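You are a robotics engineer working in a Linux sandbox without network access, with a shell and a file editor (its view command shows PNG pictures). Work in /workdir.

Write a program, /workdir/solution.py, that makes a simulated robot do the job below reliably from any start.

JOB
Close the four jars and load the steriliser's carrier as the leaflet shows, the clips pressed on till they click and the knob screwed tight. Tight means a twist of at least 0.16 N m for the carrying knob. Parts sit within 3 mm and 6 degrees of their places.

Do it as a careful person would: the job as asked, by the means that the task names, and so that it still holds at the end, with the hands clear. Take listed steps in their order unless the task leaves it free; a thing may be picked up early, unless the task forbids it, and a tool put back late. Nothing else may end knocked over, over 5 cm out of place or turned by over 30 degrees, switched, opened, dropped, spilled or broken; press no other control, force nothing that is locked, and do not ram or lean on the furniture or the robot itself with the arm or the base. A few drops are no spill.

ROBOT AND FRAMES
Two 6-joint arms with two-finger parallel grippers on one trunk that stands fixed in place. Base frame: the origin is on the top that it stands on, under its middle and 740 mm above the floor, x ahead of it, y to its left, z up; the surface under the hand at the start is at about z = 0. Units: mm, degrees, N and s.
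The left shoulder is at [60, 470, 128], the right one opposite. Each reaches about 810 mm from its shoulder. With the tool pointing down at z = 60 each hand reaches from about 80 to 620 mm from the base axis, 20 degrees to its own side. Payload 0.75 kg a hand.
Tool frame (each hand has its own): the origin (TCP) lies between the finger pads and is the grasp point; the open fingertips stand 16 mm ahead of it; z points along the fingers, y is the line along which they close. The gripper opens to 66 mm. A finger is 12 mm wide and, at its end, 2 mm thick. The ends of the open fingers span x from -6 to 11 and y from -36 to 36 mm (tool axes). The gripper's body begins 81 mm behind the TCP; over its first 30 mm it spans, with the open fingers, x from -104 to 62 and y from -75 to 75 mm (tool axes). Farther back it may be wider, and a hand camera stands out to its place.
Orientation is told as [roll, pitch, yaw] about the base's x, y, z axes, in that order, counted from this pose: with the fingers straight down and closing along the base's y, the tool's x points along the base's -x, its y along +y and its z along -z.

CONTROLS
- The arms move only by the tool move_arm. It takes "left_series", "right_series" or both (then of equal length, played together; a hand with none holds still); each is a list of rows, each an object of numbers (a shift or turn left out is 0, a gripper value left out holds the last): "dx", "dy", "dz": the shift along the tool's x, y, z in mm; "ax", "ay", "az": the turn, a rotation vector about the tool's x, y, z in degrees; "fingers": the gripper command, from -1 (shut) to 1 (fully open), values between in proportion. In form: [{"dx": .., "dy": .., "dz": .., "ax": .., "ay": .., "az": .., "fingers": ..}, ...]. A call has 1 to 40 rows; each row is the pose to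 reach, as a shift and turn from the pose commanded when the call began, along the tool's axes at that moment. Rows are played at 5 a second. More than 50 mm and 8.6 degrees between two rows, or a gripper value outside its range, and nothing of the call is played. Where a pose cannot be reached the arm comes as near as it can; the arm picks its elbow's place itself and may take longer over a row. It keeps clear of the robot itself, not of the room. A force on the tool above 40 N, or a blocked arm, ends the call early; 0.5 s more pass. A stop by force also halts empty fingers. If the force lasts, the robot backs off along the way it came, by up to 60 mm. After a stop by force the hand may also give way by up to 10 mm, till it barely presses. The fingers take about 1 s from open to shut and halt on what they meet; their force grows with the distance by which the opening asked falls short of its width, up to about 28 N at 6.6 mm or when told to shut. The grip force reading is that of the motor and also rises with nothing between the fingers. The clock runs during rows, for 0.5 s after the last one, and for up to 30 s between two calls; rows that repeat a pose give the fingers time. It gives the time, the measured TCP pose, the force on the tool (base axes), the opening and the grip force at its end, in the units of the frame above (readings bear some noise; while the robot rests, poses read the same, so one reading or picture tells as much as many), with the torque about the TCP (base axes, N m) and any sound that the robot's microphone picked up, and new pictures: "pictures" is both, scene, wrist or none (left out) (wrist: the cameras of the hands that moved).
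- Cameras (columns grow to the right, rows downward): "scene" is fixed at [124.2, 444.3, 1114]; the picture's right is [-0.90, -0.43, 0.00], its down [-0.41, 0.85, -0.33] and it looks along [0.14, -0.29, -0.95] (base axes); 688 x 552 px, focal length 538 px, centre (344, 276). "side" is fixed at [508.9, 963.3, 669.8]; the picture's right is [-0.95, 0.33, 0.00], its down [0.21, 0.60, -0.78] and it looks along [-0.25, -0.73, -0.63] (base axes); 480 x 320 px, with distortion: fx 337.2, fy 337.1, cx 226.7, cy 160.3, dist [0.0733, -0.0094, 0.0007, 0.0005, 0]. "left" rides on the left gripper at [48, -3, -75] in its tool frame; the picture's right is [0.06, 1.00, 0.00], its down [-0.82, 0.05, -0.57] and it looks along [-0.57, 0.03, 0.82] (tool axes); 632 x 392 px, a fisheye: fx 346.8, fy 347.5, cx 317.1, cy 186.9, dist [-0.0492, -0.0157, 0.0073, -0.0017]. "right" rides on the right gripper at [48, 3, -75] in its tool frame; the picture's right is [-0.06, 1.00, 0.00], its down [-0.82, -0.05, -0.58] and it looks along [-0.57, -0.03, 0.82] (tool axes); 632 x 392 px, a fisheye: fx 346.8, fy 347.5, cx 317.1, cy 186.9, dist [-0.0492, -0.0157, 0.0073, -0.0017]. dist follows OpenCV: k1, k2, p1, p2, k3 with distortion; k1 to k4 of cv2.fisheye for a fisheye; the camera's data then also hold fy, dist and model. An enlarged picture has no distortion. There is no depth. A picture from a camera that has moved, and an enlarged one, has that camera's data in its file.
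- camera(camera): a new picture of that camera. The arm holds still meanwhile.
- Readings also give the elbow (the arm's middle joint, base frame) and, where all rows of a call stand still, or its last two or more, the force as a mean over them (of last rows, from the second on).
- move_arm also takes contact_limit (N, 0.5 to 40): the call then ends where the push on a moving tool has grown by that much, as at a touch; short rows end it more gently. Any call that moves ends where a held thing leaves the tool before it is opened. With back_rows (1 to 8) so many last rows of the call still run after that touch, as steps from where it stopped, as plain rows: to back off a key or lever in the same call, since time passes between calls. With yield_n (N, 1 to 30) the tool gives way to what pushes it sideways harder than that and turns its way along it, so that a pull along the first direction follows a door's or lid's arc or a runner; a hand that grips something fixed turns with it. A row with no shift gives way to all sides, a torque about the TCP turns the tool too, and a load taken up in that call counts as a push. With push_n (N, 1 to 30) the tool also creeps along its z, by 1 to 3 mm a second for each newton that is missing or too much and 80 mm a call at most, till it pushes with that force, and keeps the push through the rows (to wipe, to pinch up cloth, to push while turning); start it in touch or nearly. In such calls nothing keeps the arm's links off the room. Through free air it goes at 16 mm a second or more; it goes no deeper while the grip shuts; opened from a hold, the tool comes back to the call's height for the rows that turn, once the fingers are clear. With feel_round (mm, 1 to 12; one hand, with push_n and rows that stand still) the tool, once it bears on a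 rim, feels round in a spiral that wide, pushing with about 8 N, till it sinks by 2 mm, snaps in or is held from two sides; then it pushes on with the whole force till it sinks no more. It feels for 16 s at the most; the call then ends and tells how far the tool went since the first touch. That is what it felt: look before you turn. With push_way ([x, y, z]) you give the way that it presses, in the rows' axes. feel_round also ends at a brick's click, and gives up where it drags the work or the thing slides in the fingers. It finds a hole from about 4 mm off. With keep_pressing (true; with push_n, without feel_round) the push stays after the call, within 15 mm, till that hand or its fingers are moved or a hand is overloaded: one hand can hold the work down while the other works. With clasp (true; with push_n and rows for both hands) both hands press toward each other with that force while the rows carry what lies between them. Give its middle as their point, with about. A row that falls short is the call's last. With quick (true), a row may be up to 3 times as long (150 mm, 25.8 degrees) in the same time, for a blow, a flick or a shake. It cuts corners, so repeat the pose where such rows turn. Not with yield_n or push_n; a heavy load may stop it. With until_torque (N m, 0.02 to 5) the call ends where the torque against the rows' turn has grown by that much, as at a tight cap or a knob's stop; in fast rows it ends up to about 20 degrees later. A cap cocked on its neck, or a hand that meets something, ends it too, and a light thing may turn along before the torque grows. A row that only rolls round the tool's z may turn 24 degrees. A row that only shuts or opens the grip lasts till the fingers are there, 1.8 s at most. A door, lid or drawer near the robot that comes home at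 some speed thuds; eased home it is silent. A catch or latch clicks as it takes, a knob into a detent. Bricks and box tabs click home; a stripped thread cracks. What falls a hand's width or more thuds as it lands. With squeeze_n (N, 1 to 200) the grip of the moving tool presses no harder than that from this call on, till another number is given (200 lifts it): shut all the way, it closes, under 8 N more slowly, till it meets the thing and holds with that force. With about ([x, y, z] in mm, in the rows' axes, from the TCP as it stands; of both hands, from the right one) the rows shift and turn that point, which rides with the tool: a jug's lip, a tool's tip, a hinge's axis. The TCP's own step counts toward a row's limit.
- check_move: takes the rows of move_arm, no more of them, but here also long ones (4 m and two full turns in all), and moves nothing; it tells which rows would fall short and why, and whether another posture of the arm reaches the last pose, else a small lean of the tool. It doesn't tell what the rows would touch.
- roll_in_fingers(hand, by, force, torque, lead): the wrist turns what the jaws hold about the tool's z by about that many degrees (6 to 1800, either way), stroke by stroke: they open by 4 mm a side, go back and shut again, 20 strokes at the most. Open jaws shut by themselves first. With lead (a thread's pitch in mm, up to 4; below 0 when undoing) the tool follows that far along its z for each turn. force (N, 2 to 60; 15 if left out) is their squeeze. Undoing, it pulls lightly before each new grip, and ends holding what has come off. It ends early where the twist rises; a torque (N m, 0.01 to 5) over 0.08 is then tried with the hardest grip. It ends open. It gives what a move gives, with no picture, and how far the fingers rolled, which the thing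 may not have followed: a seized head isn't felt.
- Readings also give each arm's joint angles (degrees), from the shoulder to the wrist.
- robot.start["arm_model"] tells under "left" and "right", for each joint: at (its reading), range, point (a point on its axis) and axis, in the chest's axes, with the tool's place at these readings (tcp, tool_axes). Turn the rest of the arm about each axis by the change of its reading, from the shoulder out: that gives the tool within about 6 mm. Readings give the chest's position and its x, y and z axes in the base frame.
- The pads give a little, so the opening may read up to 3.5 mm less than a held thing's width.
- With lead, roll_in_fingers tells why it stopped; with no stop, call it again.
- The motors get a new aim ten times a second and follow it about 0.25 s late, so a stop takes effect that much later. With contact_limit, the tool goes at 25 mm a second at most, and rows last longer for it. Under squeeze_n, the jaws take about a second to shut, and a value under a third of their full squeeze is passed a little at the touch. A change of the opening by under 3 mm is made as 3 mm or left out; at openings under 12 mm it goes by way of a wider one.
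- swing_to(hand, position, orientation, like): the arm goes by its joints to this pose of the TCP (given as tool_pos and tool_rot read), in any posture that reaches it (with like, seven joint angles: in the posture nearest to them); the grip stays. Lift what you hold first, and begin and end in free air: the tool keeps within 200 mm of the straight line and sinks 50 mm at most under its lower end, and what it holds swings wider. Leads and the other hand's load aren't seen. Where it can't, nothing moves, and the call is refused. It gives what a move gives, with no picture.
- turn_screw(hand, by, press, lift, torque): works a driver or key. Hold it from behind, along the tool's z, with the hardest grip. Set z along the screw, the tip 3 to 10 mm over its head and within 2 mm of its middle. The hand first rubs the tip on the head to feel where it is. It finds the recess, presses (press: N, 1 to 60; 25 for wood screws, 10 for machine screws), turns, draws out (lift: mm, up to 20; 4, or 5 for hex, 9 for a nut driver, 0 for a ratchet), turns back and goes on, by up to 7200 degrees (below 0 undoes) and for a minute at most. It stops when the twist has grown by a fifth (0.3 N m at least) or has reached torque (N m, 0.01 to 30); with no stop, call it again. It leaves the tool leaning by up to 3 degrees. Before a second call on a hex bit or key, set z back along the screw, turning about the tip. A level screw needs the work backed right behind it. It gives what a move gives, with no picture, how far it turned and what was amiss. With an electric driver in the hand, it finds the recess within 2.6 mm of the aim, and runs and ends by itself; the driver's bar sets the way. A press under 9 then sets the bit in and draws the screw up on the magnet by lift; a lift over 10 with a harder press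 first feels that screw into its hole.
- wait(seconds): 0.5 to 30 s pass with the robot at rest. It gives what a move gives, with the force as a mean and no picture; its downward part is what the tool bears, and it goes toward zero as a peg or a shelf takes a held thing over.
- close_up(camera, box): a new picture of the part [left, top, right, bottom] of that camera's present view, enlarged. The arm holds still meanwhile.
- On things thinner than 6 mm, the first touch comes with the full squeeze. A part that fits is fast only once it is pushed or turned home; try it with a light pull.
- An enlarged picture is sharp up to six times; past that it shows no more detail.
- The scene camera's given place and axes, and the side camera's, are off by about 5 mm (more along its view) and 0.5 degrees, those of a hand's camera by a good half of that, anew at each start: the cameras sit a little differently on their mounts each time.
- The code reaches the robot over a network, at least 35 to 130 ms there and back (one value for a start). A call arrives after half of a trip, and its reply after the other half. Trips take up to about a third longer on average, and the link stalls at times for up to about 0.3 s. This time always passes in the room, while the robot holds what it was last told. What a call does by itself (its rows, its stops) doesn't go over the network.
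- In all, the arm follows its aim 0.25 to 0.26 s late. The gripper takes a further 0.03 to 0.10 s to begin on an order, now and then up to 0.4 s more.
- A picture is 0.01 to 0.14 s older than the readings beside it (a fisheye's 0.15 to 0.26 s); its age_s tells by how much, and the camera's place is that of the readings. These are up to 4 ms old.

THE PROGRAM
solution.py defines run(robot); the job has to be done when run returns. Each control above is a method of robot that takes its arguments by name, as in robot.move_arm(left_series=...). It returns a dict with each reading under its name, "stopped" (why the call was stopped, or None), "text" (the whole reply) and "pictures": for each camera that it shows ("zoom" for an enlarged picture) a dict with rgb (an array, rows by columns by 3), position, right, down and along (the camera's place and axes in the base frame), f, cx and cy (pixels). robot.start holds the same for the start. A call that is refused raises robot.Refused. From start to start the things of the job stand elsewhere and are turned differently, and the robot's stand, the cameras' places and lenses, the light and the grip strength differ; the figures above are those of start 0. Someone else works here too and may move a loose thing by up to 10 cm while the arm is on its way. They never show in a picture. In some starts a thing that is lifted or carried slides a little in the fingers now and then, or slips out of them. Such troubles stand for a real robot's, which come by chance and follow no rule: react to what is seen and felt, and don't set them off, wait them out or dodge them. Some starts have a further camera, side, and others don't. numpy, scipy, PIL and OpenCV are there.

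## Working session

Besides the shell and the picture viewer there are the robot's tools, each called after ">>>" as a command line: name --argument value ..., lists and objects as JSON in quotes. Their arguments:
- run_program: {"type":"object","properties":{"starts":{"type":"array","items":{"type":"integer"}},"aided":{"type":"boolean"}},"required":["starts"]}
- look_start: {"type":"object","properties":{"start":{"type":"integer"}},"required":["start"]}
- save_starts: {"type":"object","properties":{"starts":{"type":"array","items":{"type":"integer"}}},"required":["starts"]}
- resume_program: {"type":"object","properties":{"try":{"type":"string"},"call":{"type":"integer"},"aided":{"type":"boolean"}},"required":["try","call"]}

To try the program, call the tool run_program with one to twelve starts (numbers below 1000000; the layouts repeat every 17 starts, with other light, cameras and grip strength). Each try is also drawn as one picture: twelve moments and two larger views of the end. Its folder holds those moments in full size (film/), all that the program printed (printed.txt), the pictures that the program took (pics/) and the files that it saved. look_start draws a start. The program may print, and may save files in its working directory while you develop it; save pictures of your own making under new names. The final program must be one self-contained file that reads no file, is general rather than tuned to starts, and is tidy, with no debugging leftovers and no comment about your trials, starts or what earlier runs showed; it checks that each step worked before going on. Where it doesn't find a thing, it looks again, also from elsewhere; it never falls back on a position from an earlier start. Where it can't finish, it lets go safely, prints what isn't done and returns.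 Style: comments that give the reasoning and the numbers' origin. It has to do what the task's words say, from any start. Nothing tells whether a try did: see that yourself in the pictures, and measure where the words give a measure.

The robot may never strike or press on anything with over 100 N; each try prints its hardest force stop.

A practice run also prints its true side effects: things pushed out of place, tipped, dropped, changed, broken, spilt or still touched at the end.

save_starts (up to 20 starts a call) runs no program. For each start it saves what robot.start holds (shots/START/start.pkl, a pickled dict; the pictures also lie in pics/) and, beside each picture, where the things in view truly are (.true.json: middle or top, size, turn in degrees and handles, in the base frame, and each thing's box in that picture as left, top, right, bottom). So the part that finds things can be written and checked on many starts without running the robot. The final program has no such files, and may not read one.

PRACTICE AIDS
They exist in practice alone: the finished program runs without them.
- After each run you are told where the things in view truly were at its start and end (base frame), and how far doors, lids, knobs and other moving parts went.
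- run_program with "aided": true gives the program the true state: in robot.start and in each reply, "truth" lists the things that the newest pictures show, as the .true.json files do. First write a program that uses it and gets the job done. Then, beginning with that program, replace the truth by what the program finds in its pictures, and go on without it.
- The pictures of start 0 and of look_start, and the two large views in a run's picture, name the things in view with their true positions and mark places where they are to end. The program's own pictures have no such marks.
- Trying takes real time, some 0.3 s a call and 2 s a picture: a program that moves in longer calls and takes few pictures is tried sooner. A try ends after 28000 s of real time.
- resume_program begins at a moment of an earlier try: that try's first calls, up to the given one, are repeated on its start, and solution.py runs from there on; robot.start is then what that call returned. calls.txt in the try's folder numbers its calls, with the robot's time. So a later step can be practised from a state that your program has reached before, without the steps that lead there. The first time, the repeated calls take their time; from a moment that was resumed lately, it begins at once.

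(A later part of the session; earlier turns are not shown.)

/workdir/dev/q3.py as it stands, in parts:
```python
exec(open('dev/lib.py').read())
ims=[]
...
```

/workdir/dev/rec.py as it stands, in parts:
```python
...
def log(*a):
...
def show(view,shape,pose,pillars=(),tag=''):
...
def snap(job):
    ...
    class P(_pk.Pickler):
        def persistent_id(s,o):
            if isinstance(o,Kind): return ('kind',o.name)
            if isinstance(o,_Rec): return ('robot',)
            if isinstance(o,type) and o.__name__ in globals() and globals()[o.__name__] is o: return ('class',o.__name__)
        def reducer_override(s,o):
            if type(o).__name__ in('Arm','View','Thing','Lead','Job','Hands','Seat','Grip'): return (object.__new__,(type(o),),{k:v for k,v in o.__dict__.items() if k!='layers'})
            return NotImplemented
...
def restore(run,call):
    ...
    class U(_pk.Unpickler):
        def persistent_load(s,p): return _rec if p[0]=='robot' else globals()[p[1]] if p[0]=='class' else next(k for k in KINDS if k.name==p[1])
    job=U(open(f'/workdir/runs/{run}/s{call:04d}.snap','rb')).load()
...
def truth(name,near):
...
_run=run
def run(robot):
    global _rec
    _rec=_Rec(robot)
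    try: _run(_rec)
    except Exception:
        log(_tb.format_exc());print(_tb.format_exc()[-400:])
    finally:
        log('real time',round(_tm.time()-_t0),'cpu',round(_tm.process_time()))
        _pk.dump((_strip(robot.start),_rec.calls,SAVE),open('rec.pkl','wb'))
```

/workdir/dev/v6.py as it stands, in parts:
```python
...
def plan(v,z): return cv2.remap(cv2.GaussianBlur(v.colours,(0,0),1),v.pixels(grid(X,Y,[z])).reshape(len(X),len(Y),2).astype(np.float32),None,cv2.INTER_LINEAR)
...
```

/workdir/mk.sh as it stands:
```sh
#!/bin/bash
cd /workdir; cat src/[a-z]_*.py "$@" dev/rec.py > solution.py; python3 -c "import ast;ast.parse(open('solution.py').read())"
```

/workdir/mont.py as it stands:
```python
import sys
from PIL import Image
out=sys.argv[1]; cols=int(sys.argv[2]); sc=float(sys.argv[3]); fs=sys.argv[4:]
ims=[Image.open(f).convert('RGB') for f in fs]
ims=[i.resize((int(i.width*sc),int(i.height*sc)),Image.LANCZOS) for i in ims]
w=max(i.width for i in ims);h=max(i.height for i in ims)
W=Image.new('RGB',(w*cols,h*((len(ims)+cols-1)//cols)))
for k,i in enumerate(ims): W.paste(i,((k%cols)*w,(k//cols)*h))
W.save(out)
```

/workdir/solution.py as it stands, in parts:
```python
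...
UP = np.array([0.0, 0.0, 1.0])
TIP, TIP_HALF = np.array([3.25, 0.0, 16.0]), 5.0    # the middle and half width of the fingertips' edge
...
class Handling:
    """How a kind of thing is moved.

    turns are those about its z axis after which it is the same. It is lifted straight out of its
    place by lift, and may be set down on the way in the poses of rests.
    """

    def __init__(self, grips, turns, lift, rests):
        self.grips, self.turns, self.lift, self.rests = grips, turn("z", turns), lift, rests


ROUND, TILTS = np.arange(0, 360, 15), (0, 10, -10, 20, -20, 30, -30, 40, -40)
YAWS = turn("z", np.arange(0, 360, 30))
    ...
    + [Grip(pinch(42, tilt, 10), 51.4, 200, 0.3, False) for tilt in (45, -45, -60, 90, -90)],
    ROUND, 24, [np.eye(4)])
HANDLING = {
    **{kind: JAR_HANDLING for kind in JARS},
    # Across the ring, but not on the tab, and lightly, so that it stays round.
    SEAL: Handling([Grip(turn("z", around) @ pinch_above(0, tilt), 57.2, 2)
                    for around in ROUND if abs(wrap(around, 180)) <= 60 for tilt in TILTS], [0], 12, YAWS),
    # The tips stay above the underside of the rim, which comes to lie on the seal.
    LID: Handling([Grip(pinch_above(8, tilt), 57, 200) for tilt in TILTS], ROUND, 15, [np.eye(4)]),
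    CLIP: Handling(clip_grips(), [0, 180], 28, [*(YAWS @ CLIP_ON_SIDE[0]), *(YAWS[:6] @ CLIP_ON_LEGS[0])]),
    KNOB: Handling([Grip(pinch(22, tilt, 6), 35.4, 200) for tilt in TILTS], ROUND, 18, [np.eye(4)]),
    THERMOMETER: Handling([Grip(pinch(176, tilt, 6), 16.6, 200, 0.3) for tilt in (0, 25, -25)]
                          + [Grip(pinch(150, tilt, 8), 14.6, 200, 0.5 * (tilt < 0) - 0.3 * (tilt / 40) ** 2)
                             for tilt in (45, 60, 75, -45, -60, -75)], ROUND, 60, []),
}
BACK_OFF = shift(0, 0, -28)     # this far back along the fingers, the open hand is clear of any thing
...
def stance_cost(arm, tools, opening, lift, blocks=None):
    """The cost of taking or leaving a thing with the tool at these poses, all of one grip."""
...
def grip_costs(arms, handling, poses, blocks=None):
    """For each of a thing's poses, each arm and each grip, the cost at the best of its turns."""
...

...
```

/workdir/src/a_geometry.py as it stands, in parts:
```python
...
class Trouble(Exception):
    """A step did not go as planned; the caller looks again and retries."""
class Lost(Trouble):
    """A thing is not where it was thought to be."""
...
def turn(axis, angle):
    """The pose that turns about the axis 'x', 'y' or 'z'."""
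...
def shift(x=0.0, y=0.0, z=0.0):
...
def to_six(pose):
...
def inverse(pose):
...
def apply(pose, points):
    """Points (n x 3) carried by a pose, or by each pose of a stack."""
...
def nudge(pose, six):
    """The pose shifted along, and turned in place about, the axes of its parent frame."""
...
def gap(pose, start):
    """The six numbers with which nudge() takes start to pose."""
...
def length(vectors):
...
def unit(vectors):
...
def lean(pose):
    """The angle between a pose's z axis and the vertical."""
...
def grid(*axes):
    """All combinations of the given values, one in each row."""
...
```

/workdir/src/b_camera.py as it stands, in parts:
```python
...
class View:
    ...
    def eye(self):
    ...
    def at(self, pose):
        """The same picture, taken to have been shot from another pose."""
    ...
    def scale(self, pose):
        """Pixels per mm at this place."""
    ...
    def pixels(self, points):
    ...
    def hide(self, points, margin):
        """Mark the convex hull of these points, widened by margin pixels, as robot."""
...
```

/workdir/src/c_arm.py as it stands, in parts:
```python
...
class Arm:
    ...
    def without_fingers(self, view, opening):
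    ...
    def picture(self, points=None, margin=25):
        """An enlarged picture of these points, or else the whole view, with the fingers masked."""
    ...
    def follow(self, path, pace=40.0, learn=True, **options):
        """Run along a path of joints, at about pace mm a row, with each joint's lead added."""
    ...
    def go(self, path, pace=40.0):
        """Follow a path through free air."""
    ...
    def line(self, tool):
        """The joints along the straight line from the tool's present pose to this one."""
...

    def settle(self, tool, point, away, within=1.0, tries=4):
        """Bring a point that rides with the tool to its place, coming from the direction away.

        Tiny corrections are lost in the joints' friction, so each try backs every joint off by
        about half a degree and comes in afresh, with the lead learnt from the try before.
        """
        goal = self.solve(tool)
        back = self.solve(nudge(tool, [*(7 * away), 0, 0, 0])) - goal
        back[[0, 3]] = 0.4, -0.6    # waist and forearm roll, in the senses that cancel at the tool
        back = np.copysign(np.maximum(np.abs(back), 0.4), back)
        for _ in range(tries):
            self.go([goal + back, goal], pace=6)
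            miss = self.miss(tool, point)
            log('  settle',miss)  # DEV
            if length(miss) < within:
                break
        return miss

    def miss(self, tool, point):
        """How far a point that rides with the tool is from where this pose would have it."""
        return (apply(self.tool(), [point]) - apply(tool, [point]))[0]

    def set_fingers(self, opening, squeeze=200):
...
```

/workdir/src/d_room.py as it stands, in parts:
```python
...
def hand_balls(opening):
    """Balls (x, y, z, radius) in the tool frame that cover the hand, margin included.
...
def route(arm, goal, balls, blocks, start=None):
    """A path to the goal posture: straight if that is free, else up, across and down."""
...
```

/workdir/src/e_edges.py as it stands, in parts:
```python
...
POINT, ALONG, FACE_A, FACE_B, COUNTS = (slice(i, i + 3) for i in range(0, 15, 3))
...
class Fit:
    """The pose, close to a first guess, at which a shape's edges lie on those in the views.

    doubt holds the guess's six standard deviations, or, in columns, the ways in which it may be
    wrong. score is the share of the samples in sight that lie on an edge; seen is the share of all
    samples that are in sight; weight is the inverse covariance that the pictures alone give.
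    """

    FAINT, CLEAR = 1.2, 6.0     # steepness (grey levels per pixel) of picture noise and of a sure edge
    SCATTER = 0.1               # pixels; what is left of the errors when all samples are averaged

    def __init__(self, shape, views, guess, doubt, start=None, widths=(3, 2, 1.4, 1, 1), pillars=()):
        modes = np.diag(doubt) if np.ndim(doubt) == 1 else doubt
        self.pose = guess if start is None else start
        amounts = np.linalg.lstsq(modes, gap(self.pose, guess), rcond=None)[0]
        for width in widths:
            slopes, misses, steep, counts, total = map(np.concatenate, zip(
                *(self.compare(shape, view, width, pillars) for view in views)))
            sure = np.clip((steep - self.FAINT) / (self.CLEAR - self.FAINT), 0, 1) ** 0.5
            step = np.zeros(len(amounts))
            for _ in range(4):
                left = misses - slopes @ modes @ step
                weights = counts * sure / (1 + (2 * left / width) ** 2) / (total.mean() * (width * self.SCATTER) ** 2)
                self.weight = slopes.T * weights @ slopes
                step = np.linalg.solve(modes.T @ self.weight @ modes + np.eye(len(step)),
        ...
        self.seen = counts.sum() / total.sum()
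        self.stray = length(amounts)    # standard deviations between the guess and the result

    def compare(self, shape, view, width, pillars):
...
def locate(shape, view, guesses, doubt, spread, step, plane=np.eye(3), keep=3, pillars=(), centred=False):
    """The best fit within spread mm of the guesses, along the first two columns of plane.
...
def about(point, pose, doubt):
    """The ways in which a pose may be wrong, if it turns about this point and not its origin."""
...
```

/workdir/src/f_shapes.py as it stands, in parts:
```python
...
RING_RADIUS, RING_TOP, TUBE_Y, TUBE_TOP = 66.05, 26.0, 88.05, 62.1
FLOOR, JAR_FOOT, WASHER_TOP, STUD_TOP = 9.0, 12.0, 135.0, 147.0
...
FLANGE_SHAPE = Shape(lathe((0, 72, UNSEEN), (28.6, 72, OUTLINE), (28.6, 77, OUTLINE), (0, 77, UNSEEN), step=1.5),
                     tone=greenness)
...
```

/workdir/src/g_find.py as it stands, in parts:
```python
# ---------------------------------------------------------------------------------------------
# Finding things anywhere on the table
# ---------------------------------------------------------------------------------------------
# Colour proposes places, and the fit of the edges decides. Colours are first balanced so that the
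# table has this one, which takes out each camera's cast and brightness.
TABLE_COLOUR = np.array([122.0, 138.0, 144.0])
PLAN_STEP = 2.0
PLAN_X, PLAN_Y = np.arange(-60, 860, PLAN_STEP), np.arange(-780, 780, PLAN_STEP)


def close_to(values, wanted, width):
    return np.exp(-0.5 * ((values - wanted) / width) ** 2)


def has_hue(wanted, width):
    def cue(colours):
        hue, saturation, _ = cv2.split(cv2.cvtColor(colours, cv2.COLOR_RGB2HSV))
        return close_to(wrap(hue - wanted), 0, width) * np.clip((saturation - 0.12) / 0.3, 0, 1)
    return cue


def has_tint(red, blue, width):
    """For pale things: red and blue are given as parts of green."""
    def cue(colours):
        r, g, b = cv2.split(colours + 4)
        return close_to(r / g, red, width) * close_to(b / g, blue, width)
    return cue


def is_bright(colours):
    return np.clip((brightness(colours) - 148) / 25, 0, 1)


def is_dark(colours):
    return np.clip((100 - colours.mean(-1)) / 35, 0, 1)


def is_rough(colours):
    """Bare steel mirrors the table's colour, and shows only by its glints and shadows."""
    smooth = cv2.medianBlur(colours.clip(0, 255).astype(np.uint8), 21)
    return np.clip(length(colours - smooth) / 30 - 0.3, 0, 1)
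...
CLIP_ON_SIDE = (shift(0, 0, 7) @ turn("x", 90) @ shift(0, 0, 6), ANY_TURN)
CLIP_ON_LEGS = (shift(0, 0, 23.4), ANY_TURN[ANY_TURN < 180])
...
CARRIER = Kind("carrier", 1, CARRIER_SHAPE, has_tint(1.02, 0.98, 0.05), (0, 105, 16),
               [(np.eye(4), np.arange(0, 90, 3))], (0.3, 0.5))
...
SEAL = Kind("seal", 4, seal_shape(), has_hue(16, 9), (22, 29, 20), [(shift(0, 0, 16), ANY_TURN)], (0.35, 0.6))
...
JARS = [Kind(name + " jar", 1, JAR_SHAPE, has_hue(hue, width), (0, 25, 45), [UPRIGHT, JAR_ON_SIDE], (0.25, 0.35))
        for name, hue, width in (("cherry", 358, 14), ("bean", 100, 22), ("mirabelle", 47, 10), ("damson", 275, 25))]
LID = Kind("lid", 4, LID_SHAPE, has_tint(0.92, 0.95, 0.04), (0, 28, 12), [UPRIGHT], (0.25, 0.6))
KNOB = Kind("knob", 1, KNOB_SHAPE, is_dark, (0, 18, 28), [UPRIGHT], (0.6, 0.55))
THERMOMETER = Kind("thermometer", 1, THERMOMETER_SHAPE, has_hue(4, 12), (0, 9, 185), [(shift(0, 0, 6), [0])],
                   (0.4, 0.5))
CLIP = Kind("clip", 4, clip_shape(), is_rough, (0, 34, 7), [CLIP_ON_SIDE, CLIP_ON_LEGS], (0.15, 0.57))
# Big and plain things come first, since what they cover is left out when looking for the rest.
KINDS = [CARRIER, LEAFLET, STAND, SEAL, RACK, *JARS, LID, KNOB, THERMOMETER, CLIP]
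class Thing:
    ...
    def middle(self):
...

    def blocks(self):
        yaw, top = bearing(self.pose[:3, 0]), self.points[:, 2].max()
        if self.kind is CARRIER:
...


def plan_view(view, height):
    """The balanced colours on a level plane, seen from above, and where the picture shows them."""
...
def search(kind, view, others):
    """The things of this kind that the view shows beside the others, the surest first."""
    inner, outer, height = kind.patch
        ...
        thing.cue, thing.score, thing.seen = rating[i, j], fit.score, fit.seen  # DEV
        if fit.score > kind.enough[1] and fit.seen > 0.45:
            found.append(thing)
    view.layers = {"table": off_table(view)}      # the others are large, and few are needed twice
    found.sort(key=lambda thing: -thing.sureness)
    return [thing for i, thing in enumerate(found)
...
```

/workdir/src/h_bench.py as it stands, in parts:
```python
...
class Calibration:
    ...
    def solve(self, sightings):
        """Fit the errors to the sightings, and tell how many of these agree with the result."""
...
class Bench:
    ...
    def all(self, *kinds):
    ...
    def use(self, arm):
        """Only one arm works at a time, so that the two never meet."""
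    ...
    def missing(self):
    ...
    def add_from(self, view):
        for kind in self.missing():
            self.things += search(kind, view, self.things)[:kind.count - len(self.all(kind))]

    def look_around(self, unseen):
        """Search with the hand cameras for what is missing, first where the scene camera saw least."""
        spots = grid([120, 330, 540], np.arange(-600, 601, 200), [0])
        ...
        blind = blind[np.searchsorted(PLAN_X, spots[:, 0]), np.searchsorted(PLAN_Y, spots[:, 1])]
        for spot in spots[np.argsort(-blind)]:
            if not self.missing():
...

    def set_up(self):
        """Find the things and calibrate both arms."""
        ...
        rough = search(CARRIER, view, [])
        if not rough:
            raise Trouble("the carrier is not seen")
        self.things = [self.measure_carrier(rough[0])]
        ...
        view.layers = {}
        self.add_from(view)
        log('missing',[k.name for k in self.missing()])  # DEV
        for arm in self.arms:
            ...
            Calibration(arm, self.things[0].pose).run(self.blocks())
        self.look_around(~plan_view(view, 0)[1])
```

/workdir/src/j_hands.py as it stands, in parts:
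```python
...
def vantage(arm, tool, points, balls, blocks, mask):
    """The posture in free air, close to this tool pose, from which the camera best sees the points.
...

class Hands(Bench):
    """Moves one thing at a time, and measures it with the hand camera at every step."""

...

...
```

```bash
cd /workdir && python3 - <<'E'
def sub(f,a,b,n=1):
    s=open(f).read();assert s.count(a)>=1,(f,a);open(f,'w').write(s.replace(a,b,n))
f='src/c_arm.py'
s=open(f).read();i=s.index('    def settle(');j=s.index('    def miss(')
s=s[:i]+'''    def settle(self, tool, point, away, within=(1.0, 1.0, 2.0), tries=5):
        """Bring a point that rides with the tool to its place, coming from the direction away.

        Tiny corrections are lost in the joints' friction, so each try backs every joint off by
        about half a degree and comes in afresh, with the lead learnt from the try before.
        """
        goal = self.solve(tool)
        back = self.solve(nudge(tool, [*(8 * away), 0, 0, 0])) - goal
        back[[0, 3]] = 0.4, -0.6    # waist and forearm roll, in the senses that cancel at the tool
        back = np.copysign(np.maximum(np.abs(back), 0.4), back)
        for done in range(tries):
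            self.go([goal + back], pace=12)
            self.go([goal], pace=4)
            miss = self.miss(tool, point)
            log('  settle',miss)  # DEV
            if length(miss / within) < 1 + 0.12 * done:
                break
        return miss

'''+s[j:]
open(f,'w').write(s)
f='src/e_edges.py'
sub(f,'''        self.stray = length(amounts)    # standard deviations between the guess and the result
''','''        self.change = np.sqrt(np.sum(weights * (slopes @ modes @ amounts) ** 2) / max(weights.sum(), 1e-9))
''')
sub(f,'''    samples that are in sight; weight is the inverse covariance that the pictures alone give.
''','''    samples that are in sight; weight is the inverse covariance that the pictures alone give;
    change is how far the edges lie from those of the guess, in pixels.
''')
f='src/g_find.py'
sub(f,'''    def blocks(self):
        yaw''','''    def shape_from(self, eye):
        end_on = abs(unit(eye - self.middle) @ self.pose[:3, 2]) > 0.75
        return FLANGE_SHAPE if self.kind in JARS and end_on else self.kind.shape

    def blocks(self):
        yaw''')
sub(f,"[CLIP_ON_SIDE, CLIP_ON_LEGS], (0.15, 0.57))","[CLIP_ON_SIDE, CLIP_ON_LEGS], (0.19, 0.57))")
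sub(f,'''    """The things of this kind that the view shows beside the others, the surest first."""''','''    """The things of this kind that the view may show beside the others, the surest first."""''')
sub(f,'''        if fit.score > kind.enough[1] and fit.seen > 0.45:
            found.append(thing)
''','''        thing.sure = fit.score > kind.enough[1] and fit.seen > 0.45
        found.append(thing)
''')
sub(f,"    found.sort(key=lambda thing: -thing.sureness)","    found.sort(key=lambda thing: (not thing.sure, -thing.sureness))")
f='src/h_bench.py'
sub(f,'''        for kind in self.missing():
            self.things += search(kind, view, self.things)[:kind.count - len(self.all(kind))]
''','''        """Take up the missing things that the view shows, and tell where else they may be."""
        hints = []
        for kind in self.missing():
            found = search(kind, view, self.things)[:kind.count - len(self.all(kind))]
            log('  found',kind.name,['%s %.2f/%.2f'%(t.middle.round(),t.cue,t.score) for t in found])  # DEV
            self.things += [thing for thing in found if thing.sure]
            hints += [thing.middle for thing in found if not thing.sure]
        return hints
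''')
sub(f,'''    def look_around(self, unseen):
        """Search with the hand cameras for what is missing, first where the scene camera saw least."""''','''    def look_around(self, hints, unseen):
        """Search with the hand cameras: first at the hints, then where the scene camera saw least."""''')
sub(f,"for spot in spots[np.argsort(-blind)]:","for spot in (*hints, *spots[np.argsort(-blind)]):")
sub(f,'''        if not rough:
''','''        if not rough or not rough[0].sure:
''')
sub(f,"        self.add_from(view)\n        log('missing'","        hints = self.add_from(view)\n        log('missing'")
sub(f,"self.look_around(~plan_view(view, 0)[1])","self.look_around(hints, ~plan_view(view, 0)[1])")
f='src/i_plan.py'
sub(f,'''    turns are those about its z axis after which it is the same. It is lifted straight out of its
    place by lift, and may be set down on the way in the poses of rests.
    """

    def __init__(self, grips, turns, lift, rests):
        self.grips, self.turns, self.lift, self.rests = grips, turn("z", turns), lift, rests
''','''    turns are those about its z axis after which it is the same. It first meets its seat at the
    height mouth above it, and may be set down on the way in the poses of rests.
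    """

    def __init__(self, grips, turns, mouth, rests):
        self.grips, self.turns, self.mouth, self.rests = grips, turn("z", turns), mouth, rests
        self.lift = mouth + 10      # so far it is lifted straight out of a place
''')
sub(f,"ROUND, 24, [np.eye(4)])","ROUND, RING_TOP - JAR_FOOT, [np.eye(4)])")
sub(f,"[0], 12, YAWS)","[0], 4, YAWS)")
sub(f,"ROUND, 15, [np.eye(4)])","ROUND, 7, [np.eye(4)])")
sub(f,"[0, 180], 28, [","[0, 180], 23.4, [")
sub(f,"for tilt in TILTS], ROUND, 18, [np.eye(4)])","for tilt in TILTS], ROUND, STUD_TOP - WASHER_TOP, [np.eye(4)])")
sub(f,"ROUND, 60, [])","ROUND, TUBE_TOP - FLOOR, [])")
s=open('src/j_hands.py').read();s=s[:s.index('class Hands(Bench):')]+'''class Load:
    """A thing in a hand. held is its pose in the tool frame, width the opening that it left."""

    def __init__(self, arm, thing, grip, held):
        self.arm, self.thing, self.grip, self.held, self.width = arm, thing, grip, held, arm.opening
        self.handling = HANDLING[thing.kind]

    @property
    def pose(self):
        return self.arm.tool() @ self.held

    def balls(self):
        points = apply(self.held, self.thing.kind.points[::4])
        return np.vstack([hand_balls(self.width), np.column_stack([points, np.full(len(points), 2)])])

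    def masked(self, view):
        """The view without the held thing; a seal hides only what lies behind its ring."""
        if self.thing.kind is SEAL:
            for part in turn("z", np.arange(0, 360, 20)):
                view.hide(apply(self.pose @ part, grid([21.5, 29.5], [-5, 5], [0, 4])), 2)
            view.hide(apply(self.pose, grid([26, 40], [-6, 6], [0, 4])), 2)
        else:
            view.hide(apply(self.pose, self.thing.kind.points), 4)
        return view

    def look(self, spread, doubt):
        """Fit the thing in a picture of the hand. It may slide along the pads and swing on them."""
        arm, self.thing.pose = self.arm, self.pose
        view = arm.picture(self.thing.points, 40)
        shape = self.thing.shape_from(view.eye)
        view = view.at(inverse(arm.tool()) @ view.pose)
        pivot = apply(inverse(self.grip.pose), [[0, 0, 0]])[0] * 0 + TIP
        guesses = shift(*pivot) @ turn("y", doubt[4] * np.array([0, -1, 1, -2, 2])) @ shift(*-pivot) @ self.held
        fit = locate(shape, view, guesses, about(pivot, self.held, doubt), spread, 1, np.eye(3)[:, [0, 2, 1]],
                     centred=True)
        fit.change /= view.scale(self.held)
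        log('in hand',self.thing.kind.name,gap(fit.pose,self.held),'score %.2f seen %.2f change %.2f'%(fit.score,fit.seen,fit.change));show(view,shape,fit.pose)  # DEV
        return fit

    def check(self):
        """See whether the thing has slipped. What the picture hardly shows is not taken up."""
        fit = self.look(8, [3, 1, 3, 1.5, 4, 2])
        if fit.score < 0.4 or abs(self.arm.opening - self.width) > 4:
            raise Trouble(f"the {self.thing.kind.name} is no longer held as it was")
        if fit.change > 0.35:
            self.held = fit.pose


class Hands(Bench):
    """Moves one thing at a time, and measures it with the hand camera at every step."""

    def __init__(self, robot):
        super().__init__(robot)
        self.load = None

    def pillars(self, thing):
        """What may stand between a camera and the thing that it looks at."""
        return [(*jar.pose[:2, 3], 27, jar.points[:, 2].max()) for jar in self.all(*JARS)
                if lean(jar.pose) < 10 and length((jar.pose - thing.pose)[:2, 3]) > 20]

    def measure(self, arm, thing, spread, tilt=0.7):
        """The thing's pose within spread mm of where it is thought to be, or None if it is not there."""
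        view = arm.picture(thing.points, 30 + 2 * spread)
        view = self.load.masked(view) if self.load else view
        shape, pillars = thing.shape_from(view.eye), self.pillars(thing)
        yaws = [0] if lean(thing.pose) < 10 and thing.kind not in (SEAL, CLIP, CARRIER) else [0, -spread / 2, spread / 2]
        guesses = [nudge(thing.pose, [0, 0, z, 0, 0, yaw]) for z in (0, -2, 2) for yaw in yaws]
        pivot = apply(thing.pose, [shape.edges[:, POINT].mean(0)])[0]
        fit = locate(shape, view, guesses, about(pivot, thing.pose, [3, 3, 2, tilt, tilt, 4]),
                     spread, max(0.7, spread / 10), pillars=pillars)
        log('measure',thing.kind.name,'moved',gap(fit.pose,thing.pose),'score %.2f seen %.2f'%(fit.score,fit.seen));show(view,shape,fit.pose,pillars)  # DEV
        return fit.pose if fit.score > thing.kind.enough[1] and fit.seen > 0.2 else None

    def go_to(self, arm, posture):
        if self.load:
            arm.go(route(arm, posture, self.load.balls(), self.blocks(self.load.thing)))
        else:
            arm.go(route(arm, posture, hand_balls(arm.opening), self.blocks()))

    def look_at(self, arm, thing, tool, spread, tilt=0.7):
        """Measure a thing from close to this tool pose."""
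        mask = arm.without_fingers(arm.lens, arm.opening)
        if self.load:
            posture = vantage(arm, tool, thing.points, self.load.balls(), self.blocks(self.load.thing),
                              self.load.masked(mask))
        else:
            posture = vantage(arm, tool, thing.points, hand_balls(arm.opening), self.blocks(), mask)
        self.go_to(arm, posture)
        return self.measure(arm, thing, spread, tilt)

    @staticmethod
    def best_tool(arm, thing, pose, grip, blocks):
        """Of the turns after which the thing is the same, the tool pose that suits the arm best."""
        handling = HANDLING[thing.kind]
        tools = pose @ handling.turns @ grip.pose
        costs = stance_cost(arm, tools, grip.opening, handling.lift, blocks)
        if not np.isfinite(costs.min()):
            raise Trouble(f"the {arm.side} hand has no room at the {thing.kind.name}")
        return tools[costs.argmin()]

    def take(self, arm, thing, grip, blocks):
        """Grip the thing and lift it out of its place."""
        self.use(arm)
        arm.set_fingers(grip.opening)
        tool = self.best_tool(arm, thing, thing.pose, grip, blocks)
        thing.pose = tool @ inverse(grip.pose)
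        pose = self.look_at(arm, thing, tool, 14)
        if pose is None:
            raise Lost(thing)
        thing.pose = pose
        tool = pose @ grip.pose
        self.go_to(arm, arm.solve(tool @ BACK_OFF))
        arm.settle(tool, TIP, -tool[:3, 2], (1.3, 1.3, 1.5))
        held = inverse(arm.tool()) @ thing.pose
        arm.set_fingers(0, grip.squeeze)
        log('gripped',arm.opening,arm.reply[arm.side+'_finger_force'],'off',to_six(held@grip.pose))  # DEV
        load = self.load = Load(arm, thing, grip, held)
        # The closing fingers centre the thing, and square it to their pads.
        fit = load.look(2, [1, 2, 1, 0.7, 0.7, 3])
        if abs(arm.opening - grip.width) > 6 or fit.score < 0.4:
            raise Trouble(f"the {thing.kind.name} was missed")
        load.held = fit.pose
        arm.go(arm.line(shift(0, 0, load.handling.lift) @ arm.tool()), pace=10)

    def carry(self, place, blocks, host=None):
        """Bring the load to just above its place. Tells the tool's pose for it at the place.

        Where the load is to sit on a host, that is measured from the same posture, so that what
        errors the arm has left cancel out.
        """
        load, arm = self.load, self.load.arm
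        lift = shift(0, 0, load.handling.lift)
        place = self.best_tool(arm, load.thing, place, load.grip, blocks) @ inverse(load.grip.pose)
        if host is None:
            self.go_to(arm, arm.solve(lift @ place @ inverse(load.held)))
        else:
            pose = self.look_at(arm, host, lift @ place @ inverse(load.held), 4)
            if pose is None:
                raise Lost(host)
            place = shift(*apply(pose @ inverse(host.pose), [place[:3, 3]])[0] - place[:3, 3]) @ place
        load.check()
        tool = place @ inverse(load.held)
        self.go_to(arm, arm.solve(lift @ tool))
        return tool

    def lower(self, tool, mouth, to=-2.0):
        """Lower the load through the mouth of its place; tells how far above the place it stopped."""
        arm, foot = self.load.arm, self.load.held[:3, 3]
        arm.settle(shift(0, 0, mouth + 3) @ tool, foot, UP, (0.8, 0.8, 2.5))
        arm.follow(arm.line(shift(0, 0, to) @ tool), pace=4, learn=False)
        log('  down',arm.miss(tool, foot),arm.reply[arm.side+'_wrist_force'],arm.reply['stopped'],[l for l in arm.reply['text'].splitlines() if 'sound' in l.lower()])  # DEV
        return arm.miss(tool, foot)[2]

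    def let_go(self):
        load, arm, self.load = self.load, self.load.arm, None
        load.thing.pose = load.pose
        arm.set_fingers(load.grip.opening)
        arm.go(arm.line(arm.tool() @ BACK_OFF), pace=10)


'''
s=s.replace("        pivot = apply(inverse(self.grip.pose), [[0, 0, 0]])[0] * 0 + TIP\n","        pivot = TIP - [0, 0, 6]\n")
open('src/j_hands.py','w').write(s)
open('src/k_job.py','w').write('''# ---------------------------------------------------------------------------------------------
# The job
# ---------------------------------------------------------------------------------------------

class Seat:
    """A place for one thing, given in the carrier's frame. In a stack it is centred on the seat below."""

    def __init__(self, kind, local, below=None):
        self.kind, self.local, self.below, self.thing = kind, local, below, None

    @property
    def stack(self):
        return [self.below.thing, *self.below.stack] if self.below else []

    def pose(self, carrier):
        pose = carrier.pose @ self.local
        if self.below:
            pose[:2, 3] = self.below.thing.pose[:2, 3]
        return pose


def leaflet_steps():
    """The leaflet's steps in their order, each a list of seats that may be filled in any order.

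    Its view from above, with the tube at the top, gives each jar's ring and each seal's tab, and
    has all clips lie crosswise.
    """
    stacks = []
    for jar, ring, tab in zip(JARS, (135, 45, 225, 315), (135, 45, 45, 135)):
        foot, stack = turn("z", ring) @ shift(RING_RADIUS, 0, JAR_FOOT) @ turn("z", -ring), [None]
        for kind, height, yaw in ((jar, 0, 0), (SEAL, 77, tab), (LID, 74.1, 0), (CLIP, 91.1, 0)):
            stack.append(Seat(kind, foot @ shift(0, 0, height) @ turn("z", yaw), stack[-1]))
        stacks.append(stack[1:])
    return [*map(list, zip(*stacks)), [Seat(KNOB, shift(0, 0, WASHER_TOP))], [Seat(THERMOMETER, shift(0, TUBE_Y, FLOOR))]]


class Job(Hands):
    def __init__(self, robot):
        super().__init__(robot)
        self.steps = leaflet_steps()

    @property
    def carrier(self):
        return self.all(CARRIER)[0]

    def loose(self, kind):
        seated = [seat.thing for step in self.steps for seat in step]
        return [thing for thing in self.all(kind) if thing not in seated]

    def choose(self, seats):
        """The next thing and its seat: as few things as possible should have to change hands."""
        things = list(dict.fromkeys(thing for seat in seats for thing in self.loose(seat.kind)))
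        handling = HANDLING[seats[0].kind]
        at_things = grip_costs(self.arms, handling, np.array([thing.pose for thing in things]))
        at_seats = grip_costs(self.arms, handling, np.array([seat.pose(self.carrier) for seat in seats]))
        costs = np.minimum(at_things[:, None] + 1.5 * at_seats, 4).min(3)
        costs += np.array([[1e3 * (thing.kind is not seat.kind) for seat in seats] for thing in things])[..., None]
        pairs = zip(*optimize.linear_sum_assignment(costs.min(2)))
        i, j = min(pairs, key=lambda pair: np.min(costs[pair] + [arm in self.parked for arm in self.arms]))
        return things[i], seats[j]

    def bring(self, thing, seat):
        """Take the thing to just above its seat, by way of the table where it needs another grip."""
        for _ in range(6):
            here, there = self.blocks(thing), self.blocks(thing, *seat.stack)
            arm, grip, stop, _ = plan(self.arms, thing, seat.pose(self.carrier), here, there)
            self.take(arm, thing, grip, here)
            if stop is None:
                hosts = [host for host in seat.stack if host.kind is not LID] + [self.carrier]
                return self.carry(seat.pose(self.carrier), there, hosts[0])
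            self.lower(self.carry(stop, here), 0)
            self.let_go()
        raise Trouble(f"the {thing.kind.name} does not get to its place")

    def fill(self, thing, seat):
        tool = self.bring(thing, seat)
        arm = self.load.arm
        self.cur=(tool,seat);snap(self)  # DEV
        self.lower(tool, self.load.handling.mouth)
        self.let_go()
        pose = self.look_at(arm, thing, tool, 4, 2)
        if pose is not None:
            thing.pose = pose
        seat.thing = thing
        log('PLACED',thing.kind.name,'off',to_six(inverse(seat.pose(self.carrier))@thing.pose));truth(thing.kind.name,thing.middle);snap(self)  # DEV


''')
open('dev/e8.py','w').write('''def run(robot):
    b=Job(robot);b.set_up();snap(b)
    for t in b.things: log(t.kind.name,to_six(t.pose))
    for step in b.steps[:3]:
        while any(s.thing is None for s in step): b.fill(*b.choose([s for s in step if s.thing is None]))
''')
sub('dev/rec.py',"'Seat','Grip')","'Seat','Grip','Load')")
sub('dev/rec.py',"            if isinstance(o,_Rec): return ('robot',)","            if isinstance(o,_Rec): return ('robot',)\n            if isinstance(o,Handling): return ('handling',next(k.name for k in HANDLING if HANDLING[k] is o))")
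for f in ('dev/rec.py','dev/lib.py'):
    sub(f,"else next(k for k in KINDS if k.name==p[1])","else (lambda k:HANDLING[k] if p[0]=='handling' else k)(next(k for k in KINDS if k.name==p[1]))")
E
./mk.sh dev/e8.py; python3 -c "
import pickle
st,calls,S=pickle.load(open('runs/015_start19/rec.pkl','rb'));print(calls[181][2]['text']);print(calls[181][2].keys())" | cut -c1-600 | head -30
```

```text
t: 359.1
left_tool_pos: [350.6, -97.6, 100.1]
left_tool_rot: [1.0, 26.5, 151.5]
left_wrist_force: [6.8, -13.1, 10.3]
left_wrist_torque: [0.2, 0.06, 0.03]
left_grip_width: 55.2
left_finger_force: 30.1
left_joint angles: [67.7, 48.5, 0.0, 42.2, -16.8, 68.4, -137.7]
left_elbow: [160.1, 226.2, 282.0]
right_tool_pos: [59.0, -636.3, 274.5]
right_tool_rot: [-0.1, -0.2, -90.3]
right_wrist_force: [0.5, -0.8, 0.0]
right_wrist_torque: [0.0, 0.0, 0.03]
right_grip_width: 65.7
right_finger_force: 0.1
right_joint angles: [-90.2, -35.7, 0.0, 112.7, -0.1, 102.9, 0.1]
right_elbow: [60.0, -342.9, 406.0]
left joints allow a turn about the tool's z of: [30.0, -310.0]
chest position: [0.1, 0.0, 127.9]
chest axes: [[1.0, 0.0, 0.0001], [0.0, 1.0, 0.0], [-0.0001, 0.0, 1.0]]
dict_keys(['stopped', 'text', 't', 'left_tool_pos', 'left_tool_rot', 'left_wrist_force', 'left_wrist_torque', 'left_grip_width', 'left_finger_force', 'left_joint angles', 'left_elbow', 'right_tool_pos', 'right_tool_rot', 'right_wrist_force', 'right_wrist_torque', 'right_grip_width', 'right_finger_force', 'right_joint angles', 'right_elbow', "left joints allow a turn about the tool's z of", 'chest position', 'chest axes', 'truth', 'pictures'])
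```

>>> run_program --starts '[0,19]' --aided true

```text
start 0: the program ran to its end; ended at 244 s after 132 calls; force stops 0; side effects: carrier jar is still touched; picture: runs/016_start0/film.png
truly, at the start (base frame, mm): jar carrier middle [374.0, 45.0, 74.0], turned -92.0 degrees; cherry jar middle [193.0, 301.0, 41.0], turned -99.0 degrees; rubber seal middle [223.0, -137.0, 18.0], turned 178.0 degrees; glass lid middle [552.0, 182.0, 9.0], turned 3.0 degrees; bean jar middle [488.0, 333.0, 41.0], turned 152.0 degrees; rubber seal middle [220.0, -221.0, 18.0], turned 178.0 degrees; glass lid middle [178.0, 41.0, 9.0], turned 155.0 degrees; mirabelle jar middle [474.0, 588.0, 41.0], turned 169.0 degrees; rubber seal middle [217.0, -305.0, 18.0], turned 178.0 degrees; glass lid middle [425.0, 451.0, 9.0], turned 24.0 degrees; damson jar middle [554.0, 74.0, 41.0], turned 128.0 degrees; rubber seal middle [214.0, -389.0, 18.0], turned 178.0 degrees; glass lid middle [209.0, 419.0, 9.0], turned 134.0 degrees; preserving thermometer middle [573.0, -157.0, 98.0], turned -92.0 degrees; spring clip middle [649.0, -237.0, 7.0], turned 86.0 degrees; spring clip middle [551.0, -19.0, 7.0], turned -44.0 degrees
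truly, at the end (base frame, mm): jar carrier middle [374.0, 45.0, 74.0], turned -92.0 degrees; cherry jar middle [423.0, 89.0, 53.0], turned -37.0 degrees; rubber seal middle [223.0, -137.0, 18.0], turned 178.0 degrees; glass lid middle [552.0, 182.0, 9.0], turned 3.0 degrees; bean jar middle [488.0, 333.0, 62.0], turned 152.0 degrees; rubber seal middle [220.0, -221.0, 18.0], turned 178.0 degrees; glass lid middle [178.0, 41.0, 9.0], turned 155.0 degrees; mirabelle jar middle [330.0, 94.0, 53.0], turned 111.0 degrees; rubber seal middle [217.0, -305.0, 18.0], turned 178.0 degrees; glass lid middle [425.0, 451.0, 9.0], turned 24.0 degrees; damson jar middle [554.0, 74.0, 41.0], turned 128.0 degrees; rubber seal middle [214.0, -389.0, 18.0], turned 178.0 degrees; glass lid middle [209.0, 419.0, 9.0], turned 134.0 degrees; preserving thermometer middle [573.0, -157.0, 98.0], turned -92.0 degrees; spring clip middle [649.0, -237.0, 7.0], turned 86.0 degrees; spring clip middle [551.0, -19.0, 7.0], turned -44.0 degrees
.go_to(arm, posture)
    ~~~~~~~~~~^^^^^^^^^^^^^^
  File "solution.py", line 1647, in go_to
    arm.go(route(arm, posture, self.load.balls(), self.blocks(self.load.thing)))
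           ~~~~~^^^^^^^^^^^^^^^^^^^^^^^^^^^^^^^^^^^^^^^^^^^^^^^^^^^^^^^^^^^^^^^
  File "solution.py", line 618, in route
    raise Trouble(f"no free way for the {arm.side} arm")
<run_path>.Trouble: no free way for the left arm

start 19: the program ran to its end; ended at 370 s after 205 calls; force stops 0; side effects: none; picture: runs/016_start19/film.png
truly, at the start (base frame, mm): jar carrier middle [395.0, -51.0, 74.0], turned -89.0 degrees; cherry jar middle [403.0, 212.0, 41.0], turned -27.0 degrees; rubber seal middle [283.0, -239.0, 18.0], turned -180.0 degrees; glass lid middle [330.0, 116.0, 9.0], turned 75.0 degrees; bean jar middle [203.0, -9.0, 41.0], turned 116.0 degrees; rubber seal middle [284.0, -323.0, 18.0], turned -180.0 degrees; glass lid middle [172.0, 246.0, 9.0], turned -145.0 degrees; mirabelle jar middle [399.0, 389.0, 41.0], turned -34.0 degrees; rubber seal middle [285.0, -407.0, 18.0], turned -180.0 degrees; glass lid middle [527.0, 275.0, 9.0], turned -50.0 degrees; damson jar middle [267.0, 240.0, 41.0], turned 66.0 degrees; rubber seal middle [285.0, -491.0, 18.0], turned -180.0 degrees; glass lid middle [208.0, 424.0, 9.0], turned 13.0 degrees; preserving thermometer middle [509.0, -225.0, 98.0], turned -105.0 degrees; spring clip middle [581.0, -41.0, 7.0], turned -123.0 degrees; spring clip middle [387.0, -320.0, 7.0], turned 153.0 degrees
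truly, at the end (base frame, mm): jar carrier middle [395.0, -51.0, 74.0], turned -89.0 degrees; cherry jar middle [440.0, -3.0, 53.0], turned 8.0 degrees; rubber seal middle [284.0, -239.0, 18.0], turned -180.0 degrees; glass lid middle [330.0, 116.0, 9.0], turned 75.0 degrees; bean jar middle [443.0, -96.0, 53.0], turned 145.0 degrees; rubber seal middle [284.0, -323.0, 18.0], turned -180.0 degrees; glass lid middle [172.0, 246.0, 9.0], turned -145.0 degrees; mirabelle jar middle [347.0, -6.0, 53.0], turned -38.0 degrees; rubber seal middle [285.0, -407.0, 18.0], turned -180.0 degrees; glass lid middle [527.0, 275.0, 9.0], turned -50.0 degrees; damson jar middle [351.0, -99.0, 53.0], turned -103.0 degrees; rubber seal middle [285.0, -491.0, 18.0], turned -180.0 degrees; glass lid middle [208.0, 424.0, 9.0], turned 13.0 degrees; preserving thermometer middle [509.0, -225.0, 98.0], turned -105.0 degrees; spring clip middle [581.0, -41.0, 7.0], turned -123.0 degrees; spring clip middle [387.0, -320.0, 7.0], turned 153.0 degrees
line 1801, in bring
    return self.carry(seat.pose(self.carrier), there, hosts[0])
           ~~~~~~~~~~^^^^^^^^^^^^^^^^^^^^^^^^^^^^^^^^^^^^^^^^^^
  File "solution.py", line 1712, in carry
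    load.check()
    ~~~~~~~~~~^^
  File "solution.py", line 1615, in check
    raise Trouble(f"the {self.thing.kind.name} is no longer held as it was")
<run_path>.Trouble: the seal is no longer held as it was
```

```bash
cd /workdir && grep -v 'cal\|found\|^ ' runs/016_start0/out.txt | awk -F'[][]' '$2>76' | tail -n +24 | cut -c1-160; echo; grep -v 'cal\|found\|^ ' runs/016_start19/out.txt | awk -F'[][]' '$2>76'| cut -c1-160; python3 mont.py /tmp/a.png 3 0.8 $(ls runs/016_start19/v0*.jpg | tail -6)
```

```text
[121] measure cherry jar moved [-0.15  0.43 -0.17  0.28  0.11 -0.38] score 0.88 seen 1.00
[121] PLACED cherry jar off [  0.94   0.18   0.7   -0.04   0.11 104.73]
[121]    truth cherry jar [423.0, 89.0, 53.0] -37.0 0 [12.0, 93.0]
[121] plan [('left', 1, 10, [433.0, -4.0])] 1.35 2
[124] measure bean jar moved [-1.12  0.58  0.51  0.07 -0.09 -0.01] score 0.97 seen 1.00
[127]   settle [-0.11 -1.61 -1.64]
[129]   settle [ 0.54 -0.8  -0.66]
[130] gripped 54.7 28.1 off [ 0.75  0.65 -0.52 -0.05  0.18 -0.05]
[131] in hand bean jar [-0.37 -0.33 -0.82 -0.14 -0.26 -0.44] score 0.97 seen 0.76 change 0.98
[132] real time 282 cpu 29

[77]   settle [-0.25 -0.23 -1.15]
[78] gripped 55.7 31.2 off [-0.31 -0.24 -1.14 -0.15  0.07  0.14]
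[79] in hand bean jar [ 0.14  0.   -0.18  0.11  1.02 -0.07] score 0.75 seen 0.73 change 1.59
[82] measure carrier moved [-0.16  0.01  0.2  -0.03 -0.03 -0.01] score 0.85 seen 0.60
[83] in hand bean jar [ 1.29  0.41 -0.73 -0.62  0.65  0.17] score 0.65 seen 0.75 change 0.57
[86]   settle [ 0.35 -0.12 -5.3 ]
[88]   settle [ 0.49 -0.81  0.83]
[90]   settle [ 0.11  0.73 -0.2 ]
[91]   down [0.05 0.61 1.21] [-3.1, -1.8, 5.3] None []
[95] measure bean jar moved [-0.3  -0.66 -1.55 -2.01  0.18  0.52] score 0.70 seen 1.00
[95] PLACED bean jar off [   0.04   -0.42   -0.1     2.76   -0.52 -164.48]
[95]    truth bean jar [443.0, -96.0, 53.0] 145.0 0 [12.0, 93.0]
[95] plan [('left', 0, 0, [353.0, -12.0])] 1.13 2
[102] measure mirabelle jar moved [-0.17 -0.7   0.99  0.25  0.38 -0.07] score 0.83 seen 1.00
[105]   settle [-0.64  0.04 -1.01]
[106] gripped 56.0 31.4 off [-0.58  0.11 -1.02  0.12 -0.18 -0.07]
[107] in hand mirabelle jar [ 0.12  0.05 -0.16 -0.04  0.05 -0.57] score 0.77 seen 0.75 change 0.09
[110] measure carrier moved [ 0.37  0.03 -0.32  0.09  0.04 -0.05] score 0.86 seen 0.50
[111] in hand mirabelle jar [ 1.4  -0.2  -0.01  0.31  1.71  0.2 ] score 0.74 seen 0.73 change 1.09
[114]   settle [ 1.12 -0.02 -0.31]
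[116]   settle [-2.29 -0.    2.69]
[118]   settle [ 0.1  -0.19 -1.01]
[119]   down [ 0.43 -0.81  1.48] [11.5, -17.4, 0.7] None []
[123] measure mirabelle jar moved [ 0.03  0.79 -0.65  0.46  0.19 -0.44] score 0.76 seen 1.00
[123] PLACED mirabelle jar off [-0.    0.88  0.62  0.13  0.04 74.49]
[123]    truth mirabelle jar [347.0, -6.0, 53.0] -38.0 0 [12.0, 93.0]
[123] plan [('left', 4, 20, [446.0, -9.0])] 1.31 2
[127] measure cherry jar moved [-0.48 -0.96  0.62 -0.19  0.3   0.33] score 0.74 seen 1.00
[130]   settle [-0.92  0.59 -2.03]
[132]   settle [-0.7   0.06  0.37]
[133] gripped 56.1 30.4 off [ 0.36  0.66  0.25  0.13  0.24 -0.02]
[134] in hand cherry jar [-0.42  0.36 -0.56 -0.21  0.01  1.78] score 0.86 seen 0.73 change 1.09
[137] measure carrier moved [-0.19  0.24  0.09  0.03  0.03 -0.08] score 0.85 seen 0.35
[138] in hand cherry jar [ 0.32  0.05 -0.29  0.03  0.19  0.13] score 0.59 seen 0.73 change 0.06
[141]   settle [-0.73 -0.16 -1.11]
[143]   settle [-0.82 -0.22  1.18]
[145]   settle [-1.    1.16 -2.52]
[147]   settle [-1.21  1.41 -2.51]
[149]   settle [-1.74  0.08 -4.62]
[150]   down [-0.23 -0.82  0.66] [-2.5, 1.7, 4.9] None []
[154] measure cherry jar moved [ 0.51 -1.53 -1.13 -0.36 -0.38  0.37] score 0.37 seen 1.00
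[154] PLACED cherry jar off [ 2.18  0.09 -0.37  0.42 -0.74  0.3 ]
[154]    truth cherry jar [440.0, -3.0, 53.0] 8.0 0 [12.0, 93.0]
[154] plan [('left', 5, 30, [356.0, -105.0])] 1.63 2
[158] measure damson jar moved [ 0.56 -0.52  0.57  0.02 -0.02 -0.  ] score 0.96 seen 1.00
[161]   settle [-0.19 -0.8   0.68]
[162] gripped 54.7 30.9 off [-0.03  0.68  0.78 -0.16  0.02  0.24]
[163] in hand damson jar [ 0.57 -0.59  0.06 -0.    0.04 -0.05] score 0.76 seen 0.75 change 0.81
[167] measure carrier moved [ 0.21  0.67 -0.44 -0.01  0.01  0.07] score 0.86 seen 0.44
[168] in hand damson jar [-0.22  0.05 -0.11 -0.03 -0.19 -0.03] score 0.93 seen 0.75 change 0.04
[171]   settle [-0.39 -2.08  1.12]
[173]   settle [1.   0.31 0.62]
[175]   settle [1.43 0.67 0.05]
[177]   settle [ 0.15  1.01 -2.52]
[179]   settle [ 0.18 -1.14  1.25]
[180]   down [ 0.89 -0.87  1.45] [0.6, -2.1, 4.5] None []
[184] measure damson jar moved [-0.09 -0.77 -0.54 -0.06  0.22 -0.01] score 0.96 seen 1.00
[184] PLACED damson jar off [   1.07    1.04    0.5     0.4    -0.06 -120.3 ]
[184]    truth damson jar [351.0, -99.0, 53.0] -103.0 0 [12.0, 93.0]
[184] plan [('right', 144, 0, [357.0, -106.0])] 1.11 2
[193] measure seal moved [-0.64  0.12 -1.14 -0.27 -0.26 -0.14] score 0.99 seen 1.00
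[196]   settle [0.61 1.04 1.31]
[198]   settle [-0.59  0.31  1.2 ]
[199] gripped 63.0 1.5 off [ 0.66 -0.03  1.21 -0.07 -0.03  0.04]
[200] in hand seal [-0.03 -0.74 -1.02 -0.01  0.   -0.12] score 0.98 seen 0.97 change 0.67
[204] measure damson jar moved [ 0.57  0.69 -1.41  0.14  0.09 -0.01] score 0.84 seen 0.36
[205] in hand seal [-1.56  0.18 -0.76 -0.08  0.   -0.  ] score 0.02 seen 0.41 change 1.24
[205] real time 437 cpu 33
```

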